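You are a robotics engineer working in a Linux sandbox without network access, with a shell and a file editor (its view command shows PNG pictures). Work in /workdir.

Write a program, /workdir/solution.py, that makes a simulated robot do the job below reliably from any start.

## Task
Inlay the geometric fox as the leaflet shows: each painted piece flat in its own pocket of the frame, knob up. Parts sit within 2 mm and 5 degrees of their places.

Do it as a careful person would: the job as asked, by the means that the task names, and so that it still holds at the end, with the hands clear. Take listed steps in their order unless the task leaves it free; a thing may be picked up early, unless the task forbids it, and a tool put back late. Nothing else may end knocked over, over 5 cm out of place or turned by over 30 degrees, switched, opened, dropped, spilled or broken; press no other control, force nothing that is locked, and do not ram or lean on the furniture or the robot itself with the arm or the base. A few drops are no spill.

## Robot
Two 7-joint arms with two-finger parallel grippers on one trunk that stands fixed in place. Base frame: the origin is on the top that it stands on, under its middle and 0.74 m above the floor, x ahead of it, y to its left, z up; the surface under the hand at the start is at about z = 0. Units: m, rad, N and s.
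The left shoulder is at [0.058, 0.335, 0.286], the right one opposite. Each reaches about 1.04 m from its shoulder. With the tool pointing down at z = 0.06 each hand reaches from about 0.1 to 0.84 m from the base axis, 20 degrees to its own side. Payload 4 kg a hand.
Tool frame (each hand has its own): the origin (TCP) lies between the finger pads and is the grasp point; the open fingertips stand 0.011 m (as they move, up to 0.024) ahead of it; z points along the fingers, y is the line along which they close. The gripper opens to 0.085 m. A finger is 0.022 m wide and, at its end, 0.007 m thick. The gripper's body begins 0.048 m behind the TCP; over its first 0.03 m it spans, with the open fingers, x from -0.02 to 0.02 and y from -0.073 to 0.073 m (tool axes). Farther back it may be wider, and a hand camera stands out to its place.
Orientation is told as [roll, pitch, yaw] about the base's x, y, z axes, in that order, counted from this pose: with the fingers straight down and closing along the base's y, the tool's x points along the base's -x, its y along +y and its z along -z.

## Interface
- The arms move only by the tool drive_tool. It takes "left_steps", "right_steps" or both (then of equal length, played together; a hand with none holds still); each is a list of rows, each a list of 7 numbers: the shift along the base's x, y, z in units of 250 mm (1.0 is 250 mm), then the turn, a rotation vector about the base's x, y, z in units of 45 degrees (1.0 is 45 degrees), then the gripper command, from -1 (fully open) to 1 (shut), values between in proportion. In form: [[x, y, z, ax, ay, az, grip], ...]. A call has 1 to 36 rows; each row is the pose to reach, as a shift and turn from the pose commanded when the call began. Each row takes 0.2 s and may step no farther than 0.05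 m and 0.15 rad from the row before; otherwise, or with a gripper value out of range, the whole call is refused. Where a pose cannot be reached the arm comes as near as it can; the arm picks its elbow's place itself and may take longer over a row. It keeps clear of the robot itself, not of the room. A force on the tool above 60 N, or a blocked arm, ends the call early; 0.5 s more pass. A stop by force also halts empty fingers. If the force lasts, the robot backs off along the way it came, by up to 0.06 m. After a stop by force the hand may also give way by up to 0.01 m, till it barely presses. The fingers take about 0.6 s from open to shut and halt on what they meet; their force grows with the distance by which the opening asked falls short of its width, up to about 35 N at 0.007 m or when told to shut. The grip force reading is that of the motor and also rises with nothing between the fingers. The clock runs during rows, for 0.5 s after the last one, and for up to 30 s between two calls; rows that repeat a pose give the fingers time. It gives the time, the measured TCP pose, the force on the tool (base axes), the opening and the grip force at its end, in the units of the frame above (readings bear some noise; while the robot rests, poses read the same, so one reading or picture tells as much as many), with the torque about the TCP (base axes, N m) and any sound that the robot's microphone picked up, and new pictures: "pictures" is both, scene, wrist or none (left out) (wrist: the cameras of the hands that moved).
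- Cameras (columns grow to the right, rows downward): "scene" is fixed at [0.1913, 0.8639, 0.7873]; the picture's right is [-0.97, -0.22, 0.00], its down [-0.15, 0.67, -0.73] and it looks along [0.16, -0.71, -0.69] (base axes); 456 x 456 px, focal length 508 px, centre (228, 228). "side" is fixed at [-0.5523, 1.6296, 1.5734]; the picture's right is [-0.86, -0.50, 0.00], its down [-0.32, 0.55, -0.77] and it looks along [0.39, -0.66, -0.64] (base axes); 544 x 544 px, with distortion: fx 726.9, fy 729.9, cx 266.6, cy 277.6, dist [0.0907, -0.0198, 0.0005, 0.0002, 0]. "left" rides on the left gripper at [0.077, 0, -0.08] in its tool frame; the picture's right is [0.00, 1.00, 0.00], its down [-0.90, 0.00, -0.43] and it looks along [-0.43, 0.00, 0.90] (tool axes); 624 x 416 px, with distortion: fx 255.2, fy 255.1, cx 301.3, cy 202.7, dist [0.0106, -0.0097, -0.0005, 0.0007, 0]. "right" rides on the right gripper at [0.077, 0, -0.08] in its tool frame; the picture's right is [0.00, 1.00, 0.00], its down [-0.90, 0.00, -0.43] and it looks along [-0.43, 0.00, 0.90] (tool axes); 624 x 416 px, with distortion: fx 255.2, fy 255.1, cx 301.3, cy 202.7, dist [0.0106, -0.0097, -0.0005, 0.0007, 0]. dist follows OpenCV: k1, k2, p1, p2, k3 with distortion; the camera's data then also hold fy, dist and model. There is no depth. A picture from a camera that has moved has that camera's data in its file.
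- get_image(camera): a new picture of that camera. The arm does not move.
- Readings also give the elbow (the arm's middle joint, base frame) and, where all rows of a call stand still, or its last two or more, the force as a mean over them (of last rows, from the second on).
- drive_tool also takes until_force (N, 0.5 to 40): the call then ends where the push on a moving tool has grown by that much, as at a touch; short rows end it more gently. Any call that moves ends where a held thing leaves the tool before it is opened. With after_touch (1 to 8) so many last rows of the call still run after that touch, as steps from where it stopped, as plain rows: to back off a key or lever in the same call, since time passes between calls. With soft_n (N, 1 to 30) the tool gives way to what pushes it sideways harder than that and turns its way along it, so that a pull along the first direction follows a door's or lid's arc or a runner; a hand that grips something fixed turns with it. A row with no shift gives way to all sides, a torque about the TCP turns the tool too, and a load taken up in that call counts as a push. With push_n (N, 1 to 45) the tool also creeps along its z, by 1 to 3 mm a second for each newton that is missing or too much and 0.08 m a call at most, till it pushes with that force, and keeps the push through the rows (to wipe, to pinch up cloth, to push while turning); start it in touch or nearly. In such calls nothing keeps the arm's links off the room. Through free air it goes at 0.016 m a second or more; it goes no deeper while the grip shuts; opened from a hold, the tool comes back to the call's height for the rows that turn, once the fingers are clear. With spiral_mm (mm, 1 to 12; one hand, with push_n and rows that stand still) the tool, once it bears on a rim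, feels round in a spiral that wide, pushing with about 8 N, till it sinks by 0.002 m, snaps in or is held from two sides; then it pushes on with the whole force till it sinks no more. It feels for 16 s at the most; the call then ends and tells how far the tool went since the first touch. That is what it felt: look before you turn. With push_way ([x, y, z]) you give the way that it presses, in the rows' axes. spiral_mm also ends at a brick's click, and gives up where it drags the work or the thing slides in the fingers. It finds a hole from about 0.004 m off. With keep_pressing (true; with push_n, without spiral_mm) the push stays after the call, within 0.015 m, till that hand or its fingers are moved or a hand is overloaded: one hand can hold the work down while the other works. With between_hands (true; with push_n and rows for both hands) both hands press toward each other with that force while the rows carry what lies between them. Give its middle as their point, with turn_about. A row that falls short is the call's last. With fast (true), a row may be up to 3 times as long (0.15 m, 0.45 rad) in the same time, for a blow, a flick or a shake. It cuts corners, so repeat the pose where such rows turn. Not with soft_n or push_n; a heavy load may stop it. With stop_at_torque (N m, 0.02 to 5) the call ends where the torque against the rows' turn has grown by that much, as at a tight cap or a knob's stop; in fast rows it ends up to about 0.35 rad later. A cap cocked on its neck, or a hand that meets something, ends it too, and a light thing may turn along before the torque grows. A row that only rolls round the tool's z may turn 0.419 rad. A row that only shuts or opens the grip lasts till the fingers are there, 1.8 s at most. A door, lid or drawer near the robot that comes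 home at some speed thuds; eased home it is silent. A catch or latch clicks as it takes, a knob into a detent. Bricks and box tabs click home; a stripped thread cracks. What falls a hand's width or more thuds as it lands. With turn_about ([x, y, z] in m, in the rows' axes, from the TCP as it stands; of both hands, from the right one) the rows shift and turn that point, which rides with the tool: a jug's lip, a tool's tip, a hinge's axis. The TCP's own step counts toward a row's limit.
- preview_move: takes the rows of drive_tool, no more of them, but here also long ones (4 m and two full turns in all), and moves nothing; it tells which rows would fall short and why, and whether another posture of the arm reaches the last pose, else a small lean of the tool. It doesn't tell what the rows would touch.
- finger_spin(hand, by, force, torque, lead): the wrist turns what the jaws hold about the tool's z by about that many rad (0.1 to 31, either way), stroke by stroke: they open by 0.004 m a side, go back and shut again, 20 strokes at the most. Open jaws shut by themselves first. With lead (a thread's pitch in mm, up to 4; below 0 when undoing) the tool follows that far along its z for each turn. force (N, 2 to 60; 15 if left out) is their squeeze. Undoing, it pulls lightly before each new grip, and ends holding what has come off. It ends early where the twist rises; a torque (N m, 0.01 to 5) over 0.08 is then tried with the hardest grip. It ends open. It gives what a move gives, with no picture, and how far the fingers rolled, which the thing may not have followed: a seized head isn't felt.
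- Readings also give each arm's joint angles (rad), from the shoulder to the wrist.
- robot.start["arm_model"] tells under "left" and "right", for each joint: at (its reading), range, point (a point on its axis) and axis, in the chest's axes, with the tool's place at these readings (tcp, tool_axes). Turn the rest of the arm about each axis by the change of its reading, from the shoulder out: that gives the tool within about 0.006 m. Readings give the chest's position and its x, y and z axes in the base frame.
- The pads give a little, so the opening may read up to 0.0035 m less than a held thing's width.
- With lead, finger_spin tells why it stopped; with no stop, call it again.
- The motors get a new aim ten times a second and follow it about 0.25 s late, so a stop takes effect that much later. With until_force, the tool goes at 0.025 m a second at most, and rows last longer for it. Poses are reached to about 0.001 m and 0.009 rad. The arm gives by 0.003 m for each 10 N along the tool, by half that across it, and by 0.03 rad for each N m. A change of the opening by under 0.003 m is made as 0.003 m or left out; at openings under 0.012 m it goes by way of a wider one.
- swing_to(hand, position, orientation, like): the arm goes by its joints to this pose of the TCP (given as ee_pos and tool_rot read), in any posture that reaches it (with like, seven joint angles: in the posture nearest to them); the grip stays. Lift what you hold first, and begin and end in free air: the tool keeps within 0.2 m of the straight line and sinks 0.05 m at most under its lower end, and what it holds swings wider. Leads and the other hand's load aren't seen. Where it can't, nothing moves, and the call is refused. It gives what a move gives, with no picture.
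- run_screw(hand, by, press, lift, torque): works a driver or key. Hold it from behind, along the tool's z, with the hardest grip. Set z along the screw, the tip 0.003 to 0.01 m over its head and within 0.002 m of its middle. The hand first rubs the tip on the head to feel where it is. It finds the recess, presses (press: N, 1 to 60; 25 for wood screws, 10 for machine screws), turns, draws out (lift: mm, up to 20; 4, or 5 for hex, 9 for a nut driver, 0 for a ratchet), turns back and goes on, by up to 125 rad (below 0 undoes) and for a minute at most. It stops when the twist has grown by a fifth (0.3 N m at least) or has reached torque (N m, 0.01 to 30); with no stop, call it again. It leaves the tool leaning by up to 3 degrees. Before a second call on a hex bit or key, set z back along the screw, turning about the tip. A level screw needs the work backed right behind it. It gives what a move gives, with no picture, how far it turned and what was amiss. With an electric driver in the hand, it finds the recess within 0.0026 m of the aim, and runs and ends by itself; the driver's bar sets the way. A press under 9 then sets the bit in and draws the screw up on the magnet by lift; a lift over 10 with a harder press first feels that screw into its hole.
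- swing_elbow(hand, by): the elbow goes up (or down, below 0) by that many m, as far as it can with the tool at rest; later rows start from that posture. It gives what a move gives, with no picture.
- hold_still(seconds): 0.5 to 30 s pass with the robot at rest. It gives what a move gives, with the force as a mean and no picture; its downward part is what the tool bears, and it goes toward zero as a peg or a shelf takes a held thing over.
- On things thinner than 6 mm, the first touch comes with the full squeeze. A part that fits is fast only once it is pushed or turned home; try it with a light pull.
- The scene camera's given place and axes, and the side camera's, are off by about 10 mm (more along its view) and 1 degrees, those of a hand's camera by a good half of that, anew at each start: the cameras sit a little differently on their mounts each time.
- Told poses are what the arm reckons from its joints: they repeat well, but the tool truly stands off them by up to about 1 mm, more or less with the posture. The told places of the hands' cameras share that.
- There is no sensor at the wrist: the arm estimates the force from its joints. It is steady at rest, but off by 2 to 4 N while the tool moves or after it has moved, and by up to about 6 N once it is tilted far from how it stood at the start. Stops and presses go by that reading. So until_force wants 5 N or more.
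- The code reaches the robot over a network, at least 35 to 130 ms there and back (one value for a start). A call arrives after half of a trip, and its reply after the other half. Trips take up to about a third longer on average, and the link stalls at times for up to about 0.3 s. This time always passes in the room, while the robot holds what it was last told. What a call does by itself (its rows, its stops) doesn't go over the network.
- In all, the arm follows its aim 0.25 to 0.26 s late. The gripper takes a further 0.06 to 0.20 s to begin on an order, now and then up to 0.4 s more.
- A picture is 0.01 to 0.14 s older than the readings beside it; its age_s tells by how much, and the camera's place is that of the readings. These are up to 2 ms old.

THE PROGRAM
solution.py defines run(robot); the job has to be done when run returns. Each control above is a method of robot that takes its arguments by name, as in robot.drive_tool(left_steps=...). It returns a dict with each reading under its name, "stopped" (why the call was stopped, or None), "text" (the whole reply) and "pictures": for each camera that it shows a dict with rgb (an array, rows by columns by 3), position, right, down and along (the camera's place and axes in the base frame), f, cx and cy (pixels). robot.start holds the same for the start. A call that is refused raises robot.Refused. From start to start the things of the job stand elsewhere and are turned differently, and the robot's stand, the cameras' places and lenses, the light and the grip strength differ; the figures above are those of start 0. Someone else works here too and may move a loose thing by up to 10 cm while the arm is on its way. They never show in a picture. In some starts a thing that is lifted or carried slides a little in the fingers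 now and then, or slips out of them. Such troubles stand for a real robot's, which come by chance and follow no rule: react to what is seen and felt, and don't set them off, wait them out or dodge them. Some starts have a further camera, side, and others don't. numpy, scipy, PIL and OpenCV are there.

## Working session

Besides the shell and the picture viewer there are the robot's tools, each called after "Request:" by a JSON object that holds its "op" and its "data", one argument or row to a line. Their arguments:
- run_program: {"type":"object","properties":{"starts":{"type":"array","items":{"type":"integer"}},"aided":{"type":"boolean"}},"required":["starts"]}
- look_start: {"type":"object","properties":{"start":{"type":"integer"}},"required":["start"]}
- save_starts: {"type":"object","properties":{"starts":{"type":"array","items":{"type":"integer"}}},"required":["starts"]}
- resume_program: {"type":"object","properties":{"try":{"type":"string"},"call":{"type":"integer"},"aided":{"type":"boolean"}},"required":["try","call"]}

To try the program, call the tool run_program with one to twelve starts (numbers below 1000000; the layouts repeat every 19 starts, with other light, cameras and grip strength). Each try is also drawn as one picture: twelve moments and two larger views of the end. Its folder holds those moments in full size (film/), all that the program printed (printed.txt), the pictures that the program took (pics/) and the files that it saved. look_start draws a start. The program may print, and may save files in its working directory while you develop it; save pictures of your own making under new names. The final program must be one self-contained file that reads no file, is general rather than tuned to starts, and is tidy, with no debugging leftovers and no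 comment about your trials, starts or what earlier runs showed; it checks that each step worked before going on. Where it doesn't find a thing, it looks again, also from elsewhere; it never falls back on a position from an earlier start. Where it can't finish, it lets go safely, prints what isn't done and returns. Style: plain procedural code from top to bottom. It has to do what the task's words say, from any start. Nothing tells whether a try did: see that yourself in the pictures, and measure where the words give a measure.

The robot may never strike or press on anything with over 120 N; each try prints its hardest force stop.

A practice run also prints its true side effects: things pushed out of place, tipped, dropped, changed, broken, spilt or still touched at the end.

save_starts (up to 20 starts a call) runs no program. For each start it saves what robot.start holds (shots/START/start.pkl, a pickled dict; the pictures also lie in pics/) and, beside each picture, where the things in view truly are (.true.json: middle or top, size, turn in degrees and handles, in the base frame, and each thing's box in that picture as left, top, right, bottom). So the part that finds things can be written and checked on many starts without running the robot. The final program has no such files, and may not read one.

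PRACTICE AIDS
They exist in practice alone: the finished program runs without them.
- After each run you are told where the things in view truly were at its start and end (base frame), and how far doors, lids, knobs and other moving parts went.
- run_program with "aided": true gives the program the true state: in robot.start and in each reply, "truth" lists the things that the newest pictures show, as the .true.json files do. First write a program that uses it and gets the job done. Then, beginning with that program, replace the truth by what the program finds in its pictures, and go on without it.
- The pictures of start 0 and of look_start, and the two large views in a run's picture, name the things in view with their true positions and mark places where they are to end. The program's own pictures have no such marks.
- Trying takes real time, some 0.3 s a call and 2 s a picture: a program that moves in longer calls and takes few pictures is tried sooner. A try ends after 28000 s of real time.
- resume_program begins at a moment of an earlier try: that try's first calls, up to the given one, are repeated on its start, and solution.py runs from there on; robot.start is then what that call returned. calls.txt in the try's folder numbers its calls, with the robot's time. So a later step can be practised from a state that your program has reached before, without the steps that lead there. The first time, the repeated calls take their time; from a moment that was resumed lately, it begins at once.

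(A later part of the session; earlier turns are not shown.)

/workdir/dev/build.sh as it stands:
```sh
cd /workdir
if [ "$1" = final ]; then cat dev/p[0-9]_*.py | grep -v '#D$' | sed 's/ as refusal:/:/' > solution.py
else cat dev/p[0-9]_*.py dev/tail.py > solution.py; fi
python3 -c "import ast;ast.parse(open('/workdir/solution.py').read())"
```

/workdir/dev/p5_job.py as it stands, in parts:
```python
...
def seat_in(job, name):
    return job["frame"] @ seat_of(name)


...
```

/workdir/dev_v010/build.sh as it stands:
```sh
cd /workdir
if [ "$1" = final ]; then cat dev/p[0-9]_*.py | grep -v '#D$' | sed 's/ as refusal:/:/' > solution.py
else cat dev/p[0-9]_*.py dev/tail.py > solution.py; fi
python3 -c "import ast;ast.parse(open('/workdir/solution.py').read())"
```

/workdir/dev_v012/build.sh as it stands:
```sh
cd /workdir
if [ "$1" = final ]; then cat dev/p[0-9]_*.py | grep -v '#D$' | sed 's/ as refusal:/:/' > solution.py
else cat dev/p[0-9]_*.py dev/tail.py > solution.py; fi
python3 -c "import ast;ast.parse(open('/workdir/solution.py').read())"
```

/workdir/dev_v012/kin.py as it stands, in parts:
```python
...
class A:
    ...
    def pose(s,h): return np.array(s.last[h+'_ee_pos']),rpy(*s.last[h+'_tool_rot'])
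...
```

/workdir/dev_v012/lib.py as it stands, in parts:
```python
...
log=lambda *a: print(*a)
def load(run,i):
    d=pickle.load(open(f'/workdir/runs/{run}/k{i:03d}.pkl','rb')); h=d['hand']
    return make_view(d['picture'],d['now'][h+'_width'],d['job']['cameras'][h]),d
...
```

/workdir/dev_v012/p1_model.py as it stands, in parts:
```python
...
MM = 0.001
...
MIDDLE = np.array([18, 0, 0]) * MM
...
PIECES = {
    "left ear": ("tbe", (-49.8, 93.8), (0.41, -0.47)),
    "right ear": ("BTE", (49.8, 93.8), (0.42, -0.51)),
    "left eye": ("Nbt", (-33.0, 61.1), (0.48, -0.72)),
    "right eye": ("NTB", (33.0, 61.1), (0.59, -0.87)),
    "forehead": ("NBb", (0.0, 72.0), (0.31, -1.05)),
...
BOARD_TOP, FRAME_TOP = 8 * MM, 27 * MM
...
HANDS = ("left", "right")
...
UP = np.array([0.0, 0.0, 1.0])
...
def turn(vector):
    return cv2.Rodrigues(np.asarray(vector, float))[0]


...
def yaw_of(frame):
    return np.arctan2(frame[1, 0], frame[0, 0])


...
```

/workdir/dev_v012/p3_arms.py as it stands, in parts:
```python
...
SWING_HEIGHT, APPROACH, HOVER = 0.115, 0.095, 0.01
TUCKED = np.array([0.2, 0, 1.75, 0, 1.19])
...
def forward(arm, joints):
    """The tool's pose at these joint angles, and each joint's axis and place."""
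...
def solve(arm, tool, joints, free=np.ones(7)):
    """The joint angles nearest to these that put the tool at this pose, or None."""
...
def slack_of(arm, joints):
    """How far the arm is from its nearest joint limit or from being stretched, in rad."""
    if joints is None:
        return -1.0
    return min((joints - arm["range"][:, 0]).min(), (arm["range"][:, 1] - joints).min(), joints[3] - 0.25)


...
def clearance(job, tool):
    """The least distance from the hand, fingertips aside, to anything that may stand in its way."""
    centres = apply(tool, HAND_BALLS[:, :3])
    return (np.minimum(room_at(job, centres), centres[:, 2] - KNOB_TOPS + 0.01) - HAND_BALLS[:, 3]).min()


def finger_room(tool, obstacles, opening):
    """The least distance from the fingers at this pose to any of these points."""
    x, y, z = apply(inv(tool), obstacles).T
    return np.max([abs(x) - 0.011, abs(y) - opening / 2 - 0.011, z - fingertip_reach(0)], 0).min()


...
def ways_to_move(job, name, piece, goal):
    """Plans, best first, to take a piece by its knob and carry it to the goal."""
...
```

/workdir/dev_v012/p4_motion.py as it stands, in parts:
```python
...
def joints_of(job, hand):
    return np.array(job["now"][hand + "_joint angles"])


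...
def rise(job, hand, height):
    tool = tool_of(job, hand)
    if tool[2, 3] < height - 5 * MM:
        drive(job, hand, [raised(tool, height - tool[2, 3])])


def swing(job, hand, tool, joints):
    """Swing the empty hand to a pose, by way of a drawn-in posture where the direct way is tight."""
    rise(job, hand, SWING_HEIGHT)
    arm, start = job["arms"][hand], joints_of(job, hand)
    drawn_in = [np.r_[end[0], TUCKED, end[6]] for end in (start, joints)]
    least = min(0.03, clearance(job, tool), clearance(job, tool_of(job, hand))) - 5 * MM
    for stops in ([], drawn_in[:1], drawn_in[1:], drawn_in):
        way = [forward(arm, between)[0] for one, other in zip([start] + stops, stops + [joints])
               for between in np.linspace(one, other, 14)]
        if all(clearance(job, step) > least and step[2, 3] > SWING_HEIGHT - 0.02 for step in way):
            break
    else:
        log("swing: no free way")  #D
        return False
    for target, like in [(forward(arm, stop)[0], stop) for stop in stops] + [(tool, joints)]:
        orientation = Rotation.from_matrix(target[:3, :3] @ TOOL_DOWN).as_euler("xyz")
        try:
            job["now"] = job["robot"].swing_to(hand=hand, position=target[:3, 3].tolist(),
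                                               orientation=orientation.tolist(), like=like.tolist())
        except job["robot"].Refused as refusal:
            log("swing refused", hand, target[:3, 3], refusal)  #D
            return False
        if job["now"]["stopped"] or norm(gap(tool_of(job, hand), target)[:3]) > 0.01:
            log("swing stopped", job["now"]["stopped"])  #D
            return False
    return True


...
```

View /workdir/runs/013_start31/film.png

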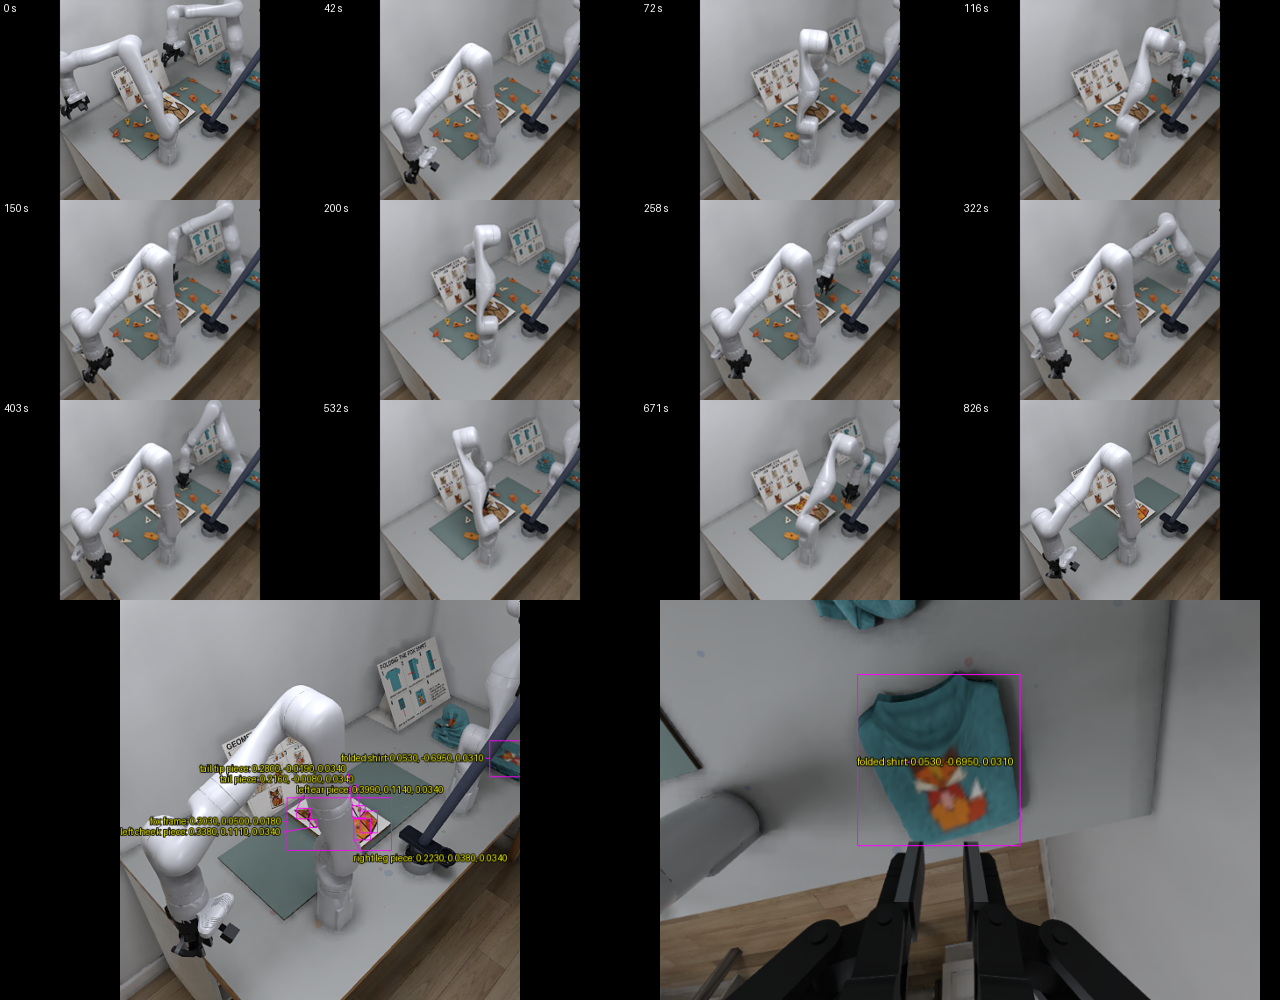

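```bash
cd /workdir && sed -n '/== left ear 0/,/== right ear 0/p' runs/013_start31/log.txt | cut -c1-200; echo ----; sed -n '/== tail 0/,$p' runs/013_start34/log.txt | cut -c1-200;  echo ----; grep -B3 -A4 'swing refused' runs/013_start27/log.txt runs/013_start32/log.txt | cut -c1-200
```

```text
== left ear 0 150.3 0.98
 plan left lean 0.00 [ 1.76  0.88  0.    1.41 -0.    0.85 -2.39]
swing: no free way
 plan left lean 0.00 [ 1.76  0.88  0.    1.41 -0.    0.85 -2.18]
swing: no free way
 plan left lean 0.00 [ 1.76  0.88  0.    1.41 -0.    0.85 -2.6 ]
swing: no free way
 plan left lean 0.00 [ 1.76  0.88  0.    1.41 -0.    0.85  0.12]
swing: no free way
 plan left lean 0.00 [ 1.76  0.88  0.    1.41 -0.    0.85  0.33]
swing: no free way
 plan left lean 0.00 [ 1.76  0.88  0.    1.41 -0.    0.85  2.22]
swing: no free way
 plan left lean 0.00 [ 1.76  0.88  0.    1.41 -0.    0.85  2.01]
swing: no free way
 plan left lean 0.00 [ 1.76  0.88  0.    1.41 -0.    0.85  1.8 ]
swing: no free way
 plan left lean 0.00 [ 1.76  0.88  0.    1.41 -0.    0.85  1.59]
swing: no free way
 plan left lean 0.00 [ 1.76  0.88  0.    1.41 -0.    0.85  0.54]
swing: no free way
 plan left lean 0.00 [ 1.76  0.88  0.    1.41 -0.    0.85  1.38]
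swing: no free way
 plan left lean 0.00 [ 1.76  0.88  0.    1.41 -0.    0.85  1.17]
swing: no free way
 plan left lean 0.00 [ 1.76  0.88  0.    1.41 -0.    0.85 -1.97]
swing: no free way
 plan left lean 0.00 [ 1.76  0.88  0.    1.41 -0.    0.85  0.96]
swing: no free way
 plan left lean 0.00 [ 1.76  0.88  0.    1.41 -0.    0.85  0.75]
swing: no free way
 plan left lean 0.20 [ 1.66  0.83  0.    1.56 -0.28  0.68 -1.86]
swing: no free way
!! no plan 16
  [pic 24 left t=166]
== left ear 1 166.4 0.99
 plan left lean 0.00 [ 1.76  0.88  0.    1.41 -0.    0.85 -2.39]
swing: no free way
 plan left lean 0.00 [ 1.76  0.88  0.    1.41 -0.    0.85 -2.6 ]
swing: no free way
 plan left lean 0.00 [ 1.76  0.88  0.    1.41 -0.    0.85 -2.18]
swing: no free way
 plan left lean 0.00 [ 1.76  0.88  0.    1.41 -0.    0.85  0.12]
preview left hand would fall short: row 3, 4, 5, 6, 7, 8 (row 3: the arm would meet the robot's body; short by 0.108 m and 0.175 rad; another posture of the arm reaches the last pose)
 plan left lean 0.00 [ 1.76  0.88  0.    1.41 -0.    0.85  0.33]
preview left hand would fall short: row 3, 4, 5 (row 3: the arm would meet the robot's body; short by 0.081 m and 0.122 rad; another posture of the arm reaches the last pose)
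 plan left lean 0.00 [ 1.76  0.88  0.    1.41 -0.    0.85  0.54]
  [pic 25 left t=176]
  examine [('left ear', (0.96), True)] [ -45.45 -220.88    8.  ] yaw -143.9 tilt 0.0
  [pic 26 left t=179]
  examine [('left ear', (0.94), True)] [ -45.54 -220.96    7.98] yaw -143.7 tilt 0.0
  width 12.0 [-1.0, -0.2, 2.5]
  [pic 27 left t=183]
  grasped 0.67 [ 0.77  0.27  0.28  2.36 -1.32 -1.88] [ 0.81 -0.09  0.3   2.27 -1.52  1.95]
  [pic 28 left t=190]
  held 0.82 [-0.17 -0.09 -0.13 -2.31  3.04 -4.81]
  frame 0.92 [ 0.75  0.27  0.56  0.36 -1.    0.69]
  off seat [ 0.61  0.59 35.73  0.65  4.11  1.82]
  [pic 29 left t=192]
  held 0.89 [-0.05  0.02 -0.09 -1.19  1.76 -1.66]
  frame 0.91 [-0.11 -0.1  -0.1   0.5  -0.42  0.22]
  off seat [ 0.62 -0.79  9.47  6.08 -0.1  -1.9 ]
  [pic 30 left t=193]
  held 0.83 [-0.02 -0.03 -0.1  -0.77  1.24  1.  ]
  frame 0.92 [ 0.18  0.1   0.06 -0.18  0.07  0.07]
  off seat [ 0.15  0.58 10.52 -5.63  0.62 -4.68]
  [pic 31 left t=195]
  held 0.79 [-0.05  0.    0.   -0.42 -0.41  0.71]
  frame 0.90 [-0.12  0.04  0.05  0.26 -0.52  0.06]
  off seat [-0.13  0.01  9.81  0.57  2.26  2.21]
  down 0.3 [0.4, -1.0, 1.3]
  [pic 32 right t=214]
  frame 0.94 [-0.8  -0.24 -0.25  0.83 -0.31 -1.41]
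  [pic 33 right t=216]
  frame 0.94 [ 0.06 -0.09 -0.19 -1.81  1.96  0.28]
  seated left ear [0.85 0.98] 0.7 [-0.49 -0.09 -0.01  6.33  4.84  5.08]
== right ear 0 215.7 0.98
----
== tail 0 677.2 0.98
 plan left lean 0.20 [ 1.34  1.17  0.    0.72 -0.17  1.12 -2.2 ]
swing: no free way
 plan left lean 0.20 [ 1.36  1.14  0.    0.79 -0.14  1.05 -2.43]
swing: no free way
 plan left lean 0.20 [ 1.33  1.21  0.    0.63 -0.19  1.21 -1.99]
 plan left lean 0.20 [ 1.38  1.12  0.    0.85 -0.1   1.   -2.67]
swing: no free way
 plan left lean 0.20 [ 1.47  1.18  0.4   0.74 -0.57  1.18 -2.05]
swing: no free way
 plan left lean 0.20 [ 1.49  1.15  0.4   0.81 -0.55  1.11 -2.26]
swing: no free way
 plan left lean 0.20 [ 1.44  1.22  0.4   0.64 -0.58  1.26 -1.86]
 plan left lean 0.20 [ 1.49  1.15  0.4   0.81 -0.55  1.1   0.89]
swing: no free way
 plan left lean 0.20 [ 1.33  1.27  0.    0.51 -0.2   1.32 -1.78]
 plan left lean 0.20 [ 1.52  1.13  0.4   0.85 -0.52  1.05 -2.48]
swing: no free way
 plan left lean 0.20 [ 1.38  1.12  0.    0.85 -0.1   0.99  0.47]
swing: no free way
 plan left lean 0.20 [ 1.47  1.18  0.4   0.74 -0.57  1.18  1.09]
swing: no free way
 plan left lean 0.20 [ 1.41  1.27  0.4   0.52 -0.59  1.36 -1.68]
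 plan left lean 0.40 [ 1.43  1.1   0.4   1.   -0.84  0.99  1.39]
swing: no free way
 plan left lean 0.20 [ 1.44  1.22  0.4   0.64 -0.58  1.26  1.29]
swing: no free way
 plan left lean 0.20 [ 1.52  1.13  0.4   0.86 -0.52  1.05  0.66]
swing: no free way
!! no plan 16
swing: no free way
  [pic 117 left t=696]
== tail 1 696.3 0.96
 plan left lean 0.20 [ 1.35  1.17  0.    0.72 -0.17  1.12 -2.2 ]
  [pic 118 left t=709]
  examine [('tail', (0.96), True)] [ 172.75 -390.44   16.  ] yaw 88.7 tilt 0.0
  [pic 119 left t=711]
  examine [('tail', (0.91), True)] [ 172.75 -390.44   16.  ] yaw 88.8 tilt 0.0
  width 12.0 [-0.7, -0.9, 0.2]
  [pic 120 left t=715]
  grasped 0.91 [-0.09 -0.02  0.41 -2.22 -1.47  0.42] [-0.19 -0.36  0.39 -2.49 -2.56 -1.82]
  [pic 121 left t=725]
  held 0.77 [  0.13   0.17  -0.46 -10.57  -7.67  -0.01]
  frame 0.96 [ 1.33 -0.03  0.76  1.01  1.1  -4.4 ]
  off seat [-0.49  0.4  36.05 -2.43 13.66 12.04]
  [pic 122 left t=727]
  held 0.91 [ 0.11  0.01  0.14 -1.33 -6.64 -1.23]
  frame 0.82 [ 0.03  0.08 -0.19 -0.05  0.33 -0.15]
  off seat [-0.13  0.09  9.33  7.63 -5.15 -5.75]
  down 0.3 [-1.2, -0.2, 1.7]
  [pic 123 right t=746]
  frame 0.94 [-0.69 -0.07 -0.17 -0.46 -1.26  3.03]
  [pic 124 right t=748]
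  frame 0.93 [-0.81  0.06 -0.26 -0.79 -0.48  1.48]
  seated forehead [0.93 0.97] 1.9 [-0.74  0.35 -1.67 -9.66 -1.44 -0.13]
  seated tail [0.96 0.95] 1.7 [-0.24 -0.04 -0.9  17.73 -4.78  8.22]
----
runs/013_start27/log.txt-  seated forehead [0.94 0.96] 0.7 [-0.48  0.53 -0.52  3.34  0.81  1.12]
runs/013_start27/log.txt-== left cheek 0 358.4 0.97
runs/013_start27/log.txt- plan left lean 0.00 [ 1.08  1.16  0.    0.73 -0.    1.25  0.36]
runs/013_start27/log.txt:swing refused right [ 0.09 -0.71  0.27] it found no way there; nothing moved
runs/013_start27/log.txt-  [pic 63 left t=379]
runs/013_start27/log.txt-  examine [('left cheek', (0.97), True)] [ 384.11 -272.82   16.  ] yaw -94.0 tilt 0.0
runs/013_start27/log.txt-  [pic 64 left t=381]
runs/013_start27/log.txt-  examine [('left cheek', (0.96), True)] [ 384.19 -272.84   15.99] yaw -94.0 tilt 0.0
--
runs/013_start32/log.txt-  seated right cheek [0.96 0.93] 0.4 [ 0.36  0.01 -0.06  0.3   1.78 -2.68]
runs/013_start32/log.txt-== left shoulder 0 454.7 0.98
runs/013_start32/log.txt- plan left lean 0.00 [-0.1   0.57  0.    2.15 -0.    0.42 -1.65]
runs/013_start32/log.txt:swing refused right [ 0.09 -0.71  0.27] it found no way there; nothing moved
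runs/013_start32/log.txt-  [pic 74 left t=468]
runs/013_start32/log.txt-  examine [('left shoulder', (0.97), True)] [415.84 363.06  16.  ] yaw 112.0 tilt 0.0
runs/013_start32/log.txt-  [pic 75 left t=471]
runs/013_start32/log.txt-  examine [('left shoulder', (0.93), True)] [415.83 363.09  16.  ] yaw 111.9 tilt 0.0
```

```bash
cd /workdir && python3 - <<'E'
p='dev/p4_motion.py'; s=open(p).read()
old=s[s.index('def swing(job'):s.index('        orientation = Rotation.from_matrix(target')]
new='''def swing(job, hand, tool, joints):
    """Swing the empty hand to a pose, by way of other postures where the direct way is tight."""
    rise(job, hand, SWING_HEIGHT)
    arm = job["arms"][hand]
    stops = stops_between(job, arm, joints_of(job, hand), joints)
    if stops is None:
        log("swing: no free way")  #D
        return False
    for target, like in [(forward(arm, stop)[0], stop) for stop in stops] + [(tool, joints)]:
'''
open(p,'w').write(s.replace(old,new))
p='dev/p3_arms.py'; s=open(p).read()
new='''def stops_between(job, arm, start, end):
    """The fewest postures by way of which an arm swings freely from start to end; None if there are none."""
    least = min(0.03, *(clearance(job, forward(arm, joints)[0]) for joints in (start, end))) - 5 * MM

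    def is_free(one, other):
        tools = (forward(arm, between)[0] for between in np.linspace(one, other, 14))
        return all(clearance(job, tool) > least and tool[2, 3] > SWING_HEIGHT - 0.02 for tool in tools)

    unused = [np.r_[between[0], shape, between[6]] for shape in (TUCKED, start[1:6], end[1:6])
              for between in np.linspace(start, end, 5)]
    ways = [[start]]
    for way in ways:
        if is_free(way[-1], end):
            return way[1:]
        reached = [is_free(way[-1], stop) for stop in unused]
        ways += [way + [stop] for stop, free in zip(unused, reached) if free]
        unused = [stop for stop, free in zip(unused, reached) if not free]
    return None


def finger_room('''
open(p,'w').write(s.replace('def finger_room(',new))
E
cat > dev/t8.py <<'E'
import time,collections
exec(open('/workdir/dev/lib.py').read())
def old(job,arm,start,joints):
    drawn_in = [np.r_[end[0], TUCKED, end[6]] for end in (start, joints)]
    least = min(0.03, clearance(job, forward(arm,start)[0]), clearance(job, forward(arm,joints)[0])) - 5 * MM
    for stops in ([], drawn_in[:1], drawn_in[1:], drawn_in):
        way = [forward(arm, between)[0] for one, other in zip([start] + stops, stops + [joints]) for between in np.linspace(one, other, 14)]
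        if all(clearance(job, step) > least and step[2, 3] > SWING_HEIGHT - 0.02 for step in way): return stops
C=collections.Counter(); T=0
for run in sorted(glob.glob('/workdir/runs/01[23]_start*')):
    v,d=load(run.split('/')[-1],23); job=d['job']
    for g in list(job['loose']):
      for busy in HANDS:
        job['busy']=busy
        plan=next(ways_to_move(job,g['name'],g['pose'],seat_in(job,g['name'])),None)
        if plan is None: print('noplan',run,g['name'],g['score']); continue
        arm=job['arms'][plan['hand']]; at=g['pose']@plan['grip']; above=at@pose([-0.045,0,-APPROACH-.005])
        if clearance(job,above)<.008: above=at@pose([0,0,-APPROACH-.02])
        j=solve(arm,above,plan['joints'],np.arange(7)!=2)
        if slack_of(arm,j)<=.05: C['slack']+=1; continue
        st=np.r_[np.sign(arm["points"][0, 1]) * arm["axes"][0, 2] * 1.5,TUCKED,0.5]
        t0=time.time(); n=stops_between(job,arm,st,j); T=max(T,time.time()-t0); o=old(job,arm,st,j)
        C[(None if o is None else len(o),None if n is None else len(n))]+=1
        if n is None: print(run,g['name'],g['pose'][:3,3],plan['hand'],j,clearance(job,above),above[2,3])
print(C,T)
E
python3 dev/t8.py
```

```text
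/workdir/runs/012_start11 left cheek [-0.09   0.222  0.008] right [ 1.767  0.729  0.     1.346 -0.221  1.004 -1.829] 0.038654655210846364 0.14453713820570427
/workdir/runs/012_start11 left cheek [-0.09   0.222  0.008] right [ 1.767  0.729  0.     1.346 -0.221  1.004 -1.829] 0.038654655210846364 0.14453713820570427
noplan /workdir/runs/012_start2 right cheek 0.5878494670400755
noplan /workdir/runs/012_start2 right cheek 0.5878494670400755
noplan /workdir/runs/012_start20 right cheek 0.6707433313909815
noplan /workdir/runs/012_start20 right cheek 0.6707433313909815
/workdir/runs/012_start20 left cheek [-0.083  0.221  0.008] right [ 1.87   0.842  0.     1.126  0.     1.174 -2.493] 0.06863979619643824 0.13533755634588412
/workdir/runs/012_start20 left cheek [-0.083  0.221  0.008] right [ 1.87   0.842  0.     1.126  0.     1.174 -2.493] 0.06863979619643824 0.13533755634588412
noplan /workdir/runs/012_start33 left cheek 0.5875929241747794
noplan /workdir/runs/012_start33 left cheek 0.5875929241747794
/workdir/runs/012_start6 right cheek [-0.083  0.108  0.008] right [ 1.884  0.524  0.     1.698 -0.     0.92  -0.617] 0.029106845713626782 0.15033761468370782
/workdir/runs/012_start6 right cheek [-0.083  0.108  0.008] right [ 1.884  0.524  0.     1.698 -0.     0.92  -0.617] 0.029106845713626782 0.15033761468370782
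/workdir/runs/012_start6 right cheek [-0.083  0.229  0.008] right [ 1.77   0.709  0.     1.386 -0.173  0.906 -2.294] 0.05934336153013593 0.14453721047742044
/workdir/runs/012_start6 right cheek [-0.083  0.229  0.008] right [ 1.77   0.709  0.     1.386 -0.173  0.906 -2.294] 0.05934336153013593 0.14453721047742044
/workdir/runs/012_start7 right cheek [-0.082  0.238  0.008] right [1.868 0.737 0.    1.329 0.193 0.961 2.126] 0.05039986090666932 0.144536975260804
/workdir/runs/012_start7 right cheek [-0.082  0.238  0.008] right [1.868 0.737 0.    1.329 0.193 0.961 2.126] 0.05039986090666932 0.144536975260804
/workdir/runs/013_start11 left cheek [-0.074  0.228  0.016] right [ 1.745  0.706  0.     1.362 -0.2    0.967 -2.07 ] 0.041345616747569036 0.15253691136853392
/workdir/runs/013_start11 left cheek [-0.074  0.228  0.016] right [ 1.745  0.706  0.     1.362 -0.2    0.967 -2.07 ] 0.041345616747569036 0.15253691136853392
noplan /workdir/runs/013_start19 right cheek 0.6944474990781929
noplan /workdir/runs/013_start19 right cheek 0.6944474990781929
/workdir/runs/013_start24 tail tip [-0.081 -0.269  0.016] left [1.84  0.777 0.    1.221 0.141 0.986 2.443] 0.051766442316368476 0.15253779798543077
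/workdir/runs/013_start24 tail tip [-0.081 -0.269  0.016] left [1.84  0.777 0.    1.221 0.141 0.986 2.443] 0.051766442316368476 0.15253779798543077
noplan /workdir/runs/013_start29 right cheek 0.6339524250995665
noplan /workdir/runs/013_start29 right cheek 0.6339524250995665
noplan /workdir/runs/013_start29 right cheek 0.5249543890543409
noplan /workdir/runs/013_start29 right cheek 0.5249543890543409
/workdir/runs/013_start29 chest [-0.014 -0.226  0.008] left [ 1.657  0.671  0.     1.463 -0.161  0.854 -2.391] 0.022580255450728164 0.144535774133481
/workdir/runs/013_start29 chest [-0.014 -0.226  0.008] left [ 1.657  0.671  0.     1.463 -0.161  0.854 -2.391] 0.022580255450728164 0.144535774133481
/workdir/runs/013_start31 left ear [-0.045 -0.221  0.008] left [ 1.809  0.819  0.     1.174 -0.     1.149 -2.44 ] 0.04339684684411624 0.13533686449358012
/workdir/runs/013_start31 left ear [-0.045 -0.221  0.008] left [ 1.809  0.819  0.     1.174 -0.     1.149 -2.44 ] 0.04339684684411624 0.13533686449358012
noplan /workdir/runs/013_start34 left cheek 0.5697827554895067
noplan /workdir/runs/013_start34 left cheek 0.5697827554895067
/workdir/runs/013_start34 chest [ 0.001 -0.251  0.008] left [1.814 0.836 0.    1.108 0.2   1.265 1.195] 0.024131357967856905 0.15029766794771143
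/workdir/runs/013_start34 chest [ 0.001 -0.251  0.008] left [1.814 0.836 0.    1.108 0.2   1.265 1.195] 0.024131357967856905 0.15029766794771143
Counter({(0, 0): 429, (1, 1): 80, (None, None): 20, (None, 1): 16, 'slack': 9}) 0.15144038200378418
```

```bash
cd /workdir && cat > dev/t9.py <<'E'
import time,collections,sys
exec(open('/workdir/dev/lib.py').read())
v,d=load('013_start31',23); job=d['job']; job['loose']=[]
rng=np.random.default_rng(0)
def first(job,name,P):
    plans=list(islice(ways_to_move(job,name,P,seat_in(job,name)),16))
    if not plans: return '-'
    for k,plan in enumerate(plans):
        arm=job['arms'][plan['hand']]; at=P@plan['grip']; above=at@pose([-0.045,0,-APPROACH-.005])
        if clearance(job,above)<.008: above=at@pose([0,0,-APPROACH-.02])
        j=solve(arm,above,plan['joints'],np.arange(7)!=2)
        if slack_of(arm,j)<=.05: continue
        st=np.r_[np.sign(arm["points"][0, 1]) * arm["axes"][0, 2] * 1.5,TUCKED,0.5]
        if stops_between(job,arm,st,j) is not None: return '%x'%k
    return 'X'
t0=time.time()
for x in np.arange(0.22,-0.11,-0.04):
    print(f'{x:5.2f}',' '.join(first(job,list(PIECES)[rng.integers(14)],pose([x,y,.008],turn(UP*rng.uniform(0,6.3)))) for y in np.arange(0.52,-0.53,-0.04)),flush=True)
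print(time.time()-t0)
E
python3 dev/t9.py
```

```text
 0.22 0 0 0 0 0 0 0 0 0 0 0 0 0 0 0 0 0 0 0 0 0 0 1 0 0 0 0
 0.18 0 0 0 0 0 0 0 0 0 0 0 0 0 0 0 0 0 0 0 0 0 0 0 1 1 0 0
 0.14 0 0 0 0 X X 0 0 0 0 0 0 0 0 0 0 0 0 0 0 0 X X 0 0 0 0
 0.10 0 0 0 X - - - 0 0 0 0 0 0 0 0 0 0 0 0 0 - - - 0 0 0 -
 0.06 0 0 3 - - - - - 0 0 0 0 - - - - 0 0 0 0 - - - - X 0 -
 0.02 0 2 2 X - - - 1 2 0 0 X - - - X 0 0 0 1 - - - X - - -
-0.02 0 0 1 0 - - X 9 0 0 0 - - - - - 0 0 1 d - - X - - - -
-0.06 0 0 X 0 - 0 - 3 1 0 1 - - - - - 3 0 0 X X - - - - - -
-0.10 0 0 0 - - a 1 0 0 1 0 X 9 - - X 0 0 0 X X X X - - - -
140.32729172706604
```

```bash
cd /workdir && cat > dev/t10.py <<'E'
import os
exec(open('/workdir/dev/lib.py').read())
S=700; im=np.full((int(S*.9),int(S*1.5),3),255,np.uint8)
px=lambda x,y:(int((0.75-y)*S),int((0.7-x)*S))
for c,r in (((0,0),.055),((.058,.335),.047),((.058,-.335),.047)):
    cv2.circle(im,px(*c),int(r*S),(0,0,0),-1); cv2.circle(im,px(*c),int(.1*S),(150,150,150),1)
seen={}
for f in sorted(glob.glob('/workdir/shots/*/pics/*.true.json')):
    st=int(f.split('/')[3])%19
    T=json.load(open(f)); T=T if isinstance(T,list) else T.get('things',T)
    for t in T:
        if t['name'].endswith('piece'): seen[st,t['name']]=t['centre']
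        if t['name']=='fox frame': seen[st,'frame']=t['centre']
print(len(seen))
D=[]
for (st,n),c in seen.items():
    cv2.circle(im,px(*c[:2]),3,(255,0,0) if n=='frame' else (0,0,255) if c[2]>.013 else (0,160,0),-1)
    if n!='frame': D.append((min(np.hypot(c[0]-.058,abs(c[1])-.335),np.hypot(*c[:2])),st,n,c))
for x in sorted(D)[:14]: print(x)
cv2.imwrite('/workdir/v/a.png',im[...,::-1])
E
ls shots | head -30; ls shots/0/pics; python3 dev/t10.py
```

```text
0
1
10
11
12
13
14
15
16
17
18
2
3
4
5
6
7
8
9
000_left.json
000_left.png
000_left.true.json
000_right.json
000_right.png
000_right.true.json
000_scene.json
000_scene.png
000_scene.true.json
000_side.json
000_side.png
000_side.true.json
285
(np.float64(0.09945853407325085), 17, 'chest piece', [0.026, -0.096, 0.012])
(np.float64(0.1036001930500132), 15, 'chest piece', [-0.004, -0.252, 0.012])
(np.float64(0.103788245962633), 0, 'chest piece', [0.102, -0.241, 0.012])
(np.float64(0.1135077089893017), 3, 'left leg piece', [0.168, -0.363, 0.017])
(np.float64(0.11610340218959993), 14, 'right leg piece', [0.172, 0.357, 0.02])
(np.float64(0.11792370414806345), 10, 'left ear piece', [0.091, -0.075, 0.012])
(np.float64(0.11840608092492548), 1, 'left leg piece', [0.152, -0.263, 0.012])
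(np.float64(0.12030793822520608), 16, 'chest piece', [0.113, -0.228, 0.012])
(np.float64(0.12164292005702594), 7, 'chest piece', [0.112, -0.226, 0.012])
(np.float64(0.12355565547557909), 12, 'chest piece', [0.179, -0.36, 0.017])
(np.float64(0.12425779653607254), 7, 'left leg piece', [0.104, -0.068, 0.012])
(np.float64(0.1263210196285638), 13, 'left cheek piece', [0.184, -0.326, 0.018])
(np.float64(0.12701574705523722), 15, 'tail piece', [0.171, -0.393, 0.02])
(np.float64(0.1275813465989445), 10, 'chest piece', [-0.013, -0.229, 0.012])
```

View /workdir/v/a.png

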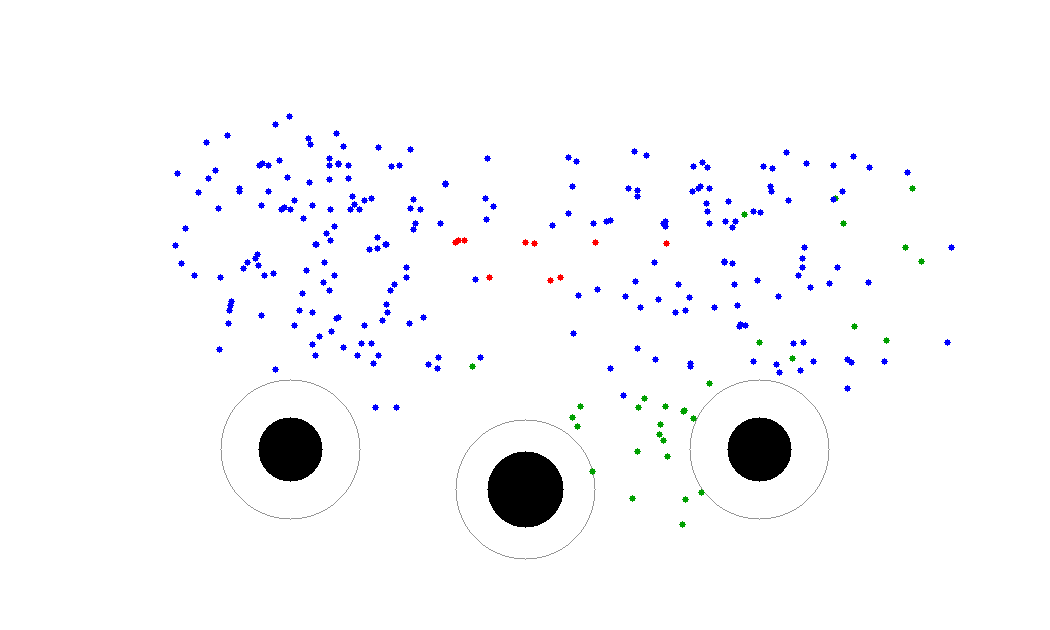

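```bash
cd /workdir && cat > dev/t11.py <<'E'
import time,collections,sys
exec(open('/workdir/dev/lib.py').read())
from multiprocessing import Pool
v,d=load('013_start31',23); job0=d['job']; job0['loose']=[]
def first(job,name,P):
    plans=list(islice(ways_to_move(job,name,P,seat_in(job,name)),16))
    if not plans: return '-'
    n=0
    for k,plan in enumerate(plans):
        arm=job['arms'][plan['hand']]; at=P@plan['grip']; above=at@pose([-0.045,0,-APPROACH-.005])
        if clearance(job,above)<.008: above=at@pose([0,0,-APPROACH-.02])
        j=solve(arm,above,plan['joints'],np.arange(7)!=2)
        if slack_of(arm,j)<=.05: continue
        st=np.r_[np.sign(arm["points"][0, 1]) * arm["axes"][0, 2] * 1.5,TUCKED,0.5]
        if stops_between(job,arm,st,j) is not None: n+=1
        if n>=2: return 'ok'
    return 'one' if n else 'X'
def case(seed):
    rng=np.random.default_rng(seed); job=dict(job0)
    while 1:
        x,y=rng.uniform(-.06,.2),rng.uniform(-.46,.4)
        dist=min(np.hypot(x-.058,abs(y)-.335),np.hypot(x,y))
        if .1<dist<.15 and (x>.11 or -.28<y<-.05): break
    B=pose([rng.choice([.3,.353]),rng.choice([-.2,-.1,-.05,0,.05,.1]),FRAME_TOP],turn(UP*-np.pi/2)); job['board']=B; job['frame']=B@pose(-MIDDLE)
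    P=pose([x,y,.008],turn(UP*rng.uniform(0,6.3))); n=list(PIECES)[rng.integers(14)]
    return first(job,n,P),n,P[:2,3].round(3),round(yaw_of(P),1),B[:2,3],round(dist,3)
R=Pool(2).map(case,range(300))
print(collections.Counter(r[0] for r in R))
for r in R:
    if r[0]!='ok': print(r)
E
time python3 dev/t11.py
```

```text
Counter({'ok': 288, 'X': 8, 'one': 3, '-': 1})
('X', 'left ear', array([-0.038, -0.256]), np.float64(-2.6), array([0.3 , 0.05]), np.float64(0.124))
('one', 'left leg', array([-0.049, -0.259]), np.float64(-0.6), array([0.3, 0. ]), np.float64(0.131))
('one', 'left cheek', array([ 0.057, -0.083]), np.float64(0.2), array([0.3 , 0.05]), np.float64(0.101))
('X', 'right cheek', array([-0.046, -0.245]), np.float64(-1.1), array([0.3, 0.1]), np.float64(0.137))
('-', 'chest', array([-0.044, -0.28 ]), np.float64(-0.5), array([ 0.3, -0.1]), np.float64(0.116))
('X', 'left leg', array([-0.041, -0.259]), np.float64(-1.2), array([0.3, 0. ]), np.float64(0.125))
('X', 'tail tip', array([-0.045, -0.226]), np.float64(-1.5), array([0.353, 0.1  ]), np.float64(0.15))
('one', 'tail', array([ 0.083, -0.06 ]), np.float64(0.6), array([ 0.3, -0.2]), np.float64(0.103))
('X', 'right leg', array([-0.056, -0.251]), np.float64(2.6), array([0.3 , 0.05]), np.float64(0.142))
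('X', 'tail tip', array([-0.049, -0.253]), np.float64(0.3), array([0.3, 0.1]), np.float64(0.135))
('X', 'tail', array([-0.058, -0.258]), np.float64(-2.3), array([0.353, 0.05 ]), np.float64(0.139))
('X', 'left eye', array([-0.041, -0.223]), np.float64(1.9), array([ 0.353, -0.1  ]), np.float64(0.149))
real	1m27.322s
user	2m37.914s
sys	0m0.109s
```

```bash
cd /workdir && python3 - <<'E'
p='dev/p3_arms.py'; s=open(p).read()
old=s[s.index('def stops_between'):s.index('def finger_room')]
new='''def stops_between(job, arm, start, end, margin):
    """The fewest postures by way of which an arm swings from start to end with this margin, or None."""
    least = min(margin, *(clearance(job, forward(arm, joints)[0]) - 5 * MM for joints in (start, end)))

    def is_free(one, other):
        tools = (forward(arm, between)[0] for between in np.linspace(one, other, 14))
        return all(clearance(job, tool) > least and tool[2, 3] > SWING_HEIGHT - 0.02 for tool in tools)

    unused = [np.r_[between[0], shape, between[6]] for shape in (TUCKED, start[1:6], end[1:6])
              for between in np.linspace(start, end, 5)]
    ways = [[start]]
    for way in ways:
        if is_free(way[-1], end):
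            return way[1:] + [end]
        reached = [is_free(way[-1], stop) for stop in unused]
        ways += [way + [stop] for stop, free in zip(unused, reached) if free]
        unused = [stop for stop, free in zip(unused, reached) if not free]
    return None


'''
open(p,'w').write(s.replace(old,new))
p='dev/p4_motion.py'; s=open(p).read()
s=s.replace('''    arm = job["arms"][hand]
    stops = stops_between(job, arm, joints_of(job, hand), joints)
''','''    arm, start = job["arms"][hand], joints_of(job, hand)
    stops = stops_between(job, arm, start, joints, 0.025) or stops_between(job, arm, start, joints, 0.012)
''').replace('for stop in stops] + [(tool, joints)]','for stop in stops[:-1]] + [(tool, joints)]')
open(p,'w').write(s)
E
sed -i 's/stops_between(job,arm,st,j) is not None/stops_between(job,arm,st,j,0.012) is not None/' dev/t11.py; time python3 dev/t11.py
```

```text
Counter({'ok': 292, 'X': 4, 'one': 3, '-': 1})
('one', 'left cheek', array([ 0.057, -0.083]), np.float64(0.2), array([0.3 , 0.05]), np.float64(0.101))
('one', 'right cheek', array([-0.046, -0.245]), np.float64(-1.1), array([0.3, 0.1]), np.float64(0.137))
('-', 'chest', array([-0.044, -0.28 ]), np.float64(-0.5), array([ 0.3, -0.1]), np.float64(0.116))
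('X', 'left leg', array([-0.041, -0.259]), np.float64(-1.2), array([0.3, 0. ]), np.float64(0.125))
('one', 'tail', array([ 0.083, -0.06 ]), np.float64(0.6), array([ 0.3, -0.2]), np.float64(0.103))
('X', 'right leg', array([-0.056, -0.251]), np.float64(2.6), array([0.3 , 0.05]), np.float64(0.142))
('X', 'tail tip', array([-0.049, -0.253]), np.float64(0.3), array([0.3, 0.1]), np.float64(0.135))
('X', 'tail', array([-0.058, -0.258]), np.float64(-2.3), array([0.353, 0.05 ]), np.float64(0.139))
real	1m19.451s
user	2m32.016s
sys	0m0.147s
```

```bash
cd /workdir && sh dev/build.sh final && python3 - <<'E'
import ast,re,builtins,collections
src=open('solution.py').read(); T=ast.parse(src)
print(len(src.splitlines()),'lines')
for i,l in enumerate(src.splitlines(),1):
    if len(l)>110: print(i,len(l),l.strip()[:60])
loads=collections.Counter(n.id for n in ast.walk(T) if isinstance(n,ast.Name) and isinstance(n.ctx,ast.Load))
top=set()
for n in T.body:
    if isinstance(n,ast.FunctionDef): top.add(n.name)
    elif isinstance(n,ast.Assign): top|={x.id for t in n.targets for x in ast.walk(t) if isinstance(x,ast.Name)}
    elif isinstance(n,(ast.Import,ast.ImportFrom)): top|={a.asname or a.name for a in n.names}
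print('unused top',[t for t in top if not loads[t]])
for f in T.body:
    if isinstance(f,ast.FunctionDef):
        st={n.id for n in ast.walk(f) if isinstance(n,ast.Name) and isinstance(n.ctx,ast.Store)}|{a.arg for a in ast.walk(f) if isinstance(a,ast.arg)}|{n.name for n in ast.walk(f) if isinstance(n,(ast.FunctionDef,ast.ExceptHandler))}
        ld={n.id for n in ast.walk(f) if isinstance(n,ast.Name) and isinstance(n.ctx,ast.Load)}
        u=st-ld-{'_',f.name,None}; m=ld-st-top-set(dir(builtins)); sh=(st-{f.name})&top
        if u or m or sh: print(f.name,'unused',u,'missing',m,'shadows',sh)
print(re.findall(r'.*(?:log\(|keep\(|truth|pickle|open\().*',src.replace('np.log(','')))
E
grep -n '#' solution.py | cut -c1-130
```

```text
1237 lines
207 111 profiles = [(0.0110, [(half, tip), (half + 0.007, tip), (hal
445 118 alike = norm(np.log((sample(view["image"], inner) + 0.02) / 
511 116 guesses = [judge([view], name, piece) for name, piece in mat
554 123 changed = cv2.morphologyEx(cv2.morphologyEx(changed, cv2.MOR
740 111 + 100 * max(0, 0.005 - finger_room(raised(piece, 3 * MM) @ g
876 113 options.append((abs(lean - 0.2) + 0.4 * (hand != job["busy"]
929 116 return [dict(view, frame=job["frame"], pose=job["frame"] @ i
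972 119 if guess["score"] > DOUBTFUL and all(other["score"] < guess[
1005 112 inside, middle, eye = dict(view, free=view["free"] * (1 - re
1049 113 best = best_of([best] + [judge(views, guess["name"], guess["
1153 113 if share < 0.4 or not is_holding(job, hand) or not see_frame
1157 111 if attempt == 5 or (norm(error[:2]) < 0.7 * MM and abs(error
1159 119 if not shift_tool(job, hand, view, [raised(target, max(0, -e
unused top ['run', 'tilt_of']
judge unused set() missing set() shadows {'place'}
obstacles_near unused set() missing set() shadows {'place'}
forget unused set() missing set() shadows {'place'}
["# The pieces in the leaflet's order: corners counter-clockwise, knob, and paint as log(R/G), log(B/G)."]
13:# The fox as drawn on the frame, in mm: x to its right, y towards its ears. A capital letter is a
14:# point where ribs meet, the small letter is its mirror image.
24:# The pieces in the leaflet's order: corners counter-clockwise, knob, and paint as log(R/G), log(B/G).
41:# The eye pieces have one shape: the black eye, and the plain spot that mirrors it, from the knob.
63:# ---------------------------------------------------------------- geometry
177:# ---------------------------------------------------------------- pictures
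287:# ---------------------------------------------------------------- seeing the frame
368:# ---------------------------------------------------------------- seeing a piece
573:# ---------------------------------------------------------------- the arms and the room they need
575:# Balls (x, y, z, radius) in the tool frame that cover the hand, its camera and the wrist.
760:# ---------------------------------------------------------------- moving and looking
883:# ---------------------------------------------------------------- finding the frame and the pieces
1063:# ---------------------------------------------------------------- taking a piece and laying it in
```

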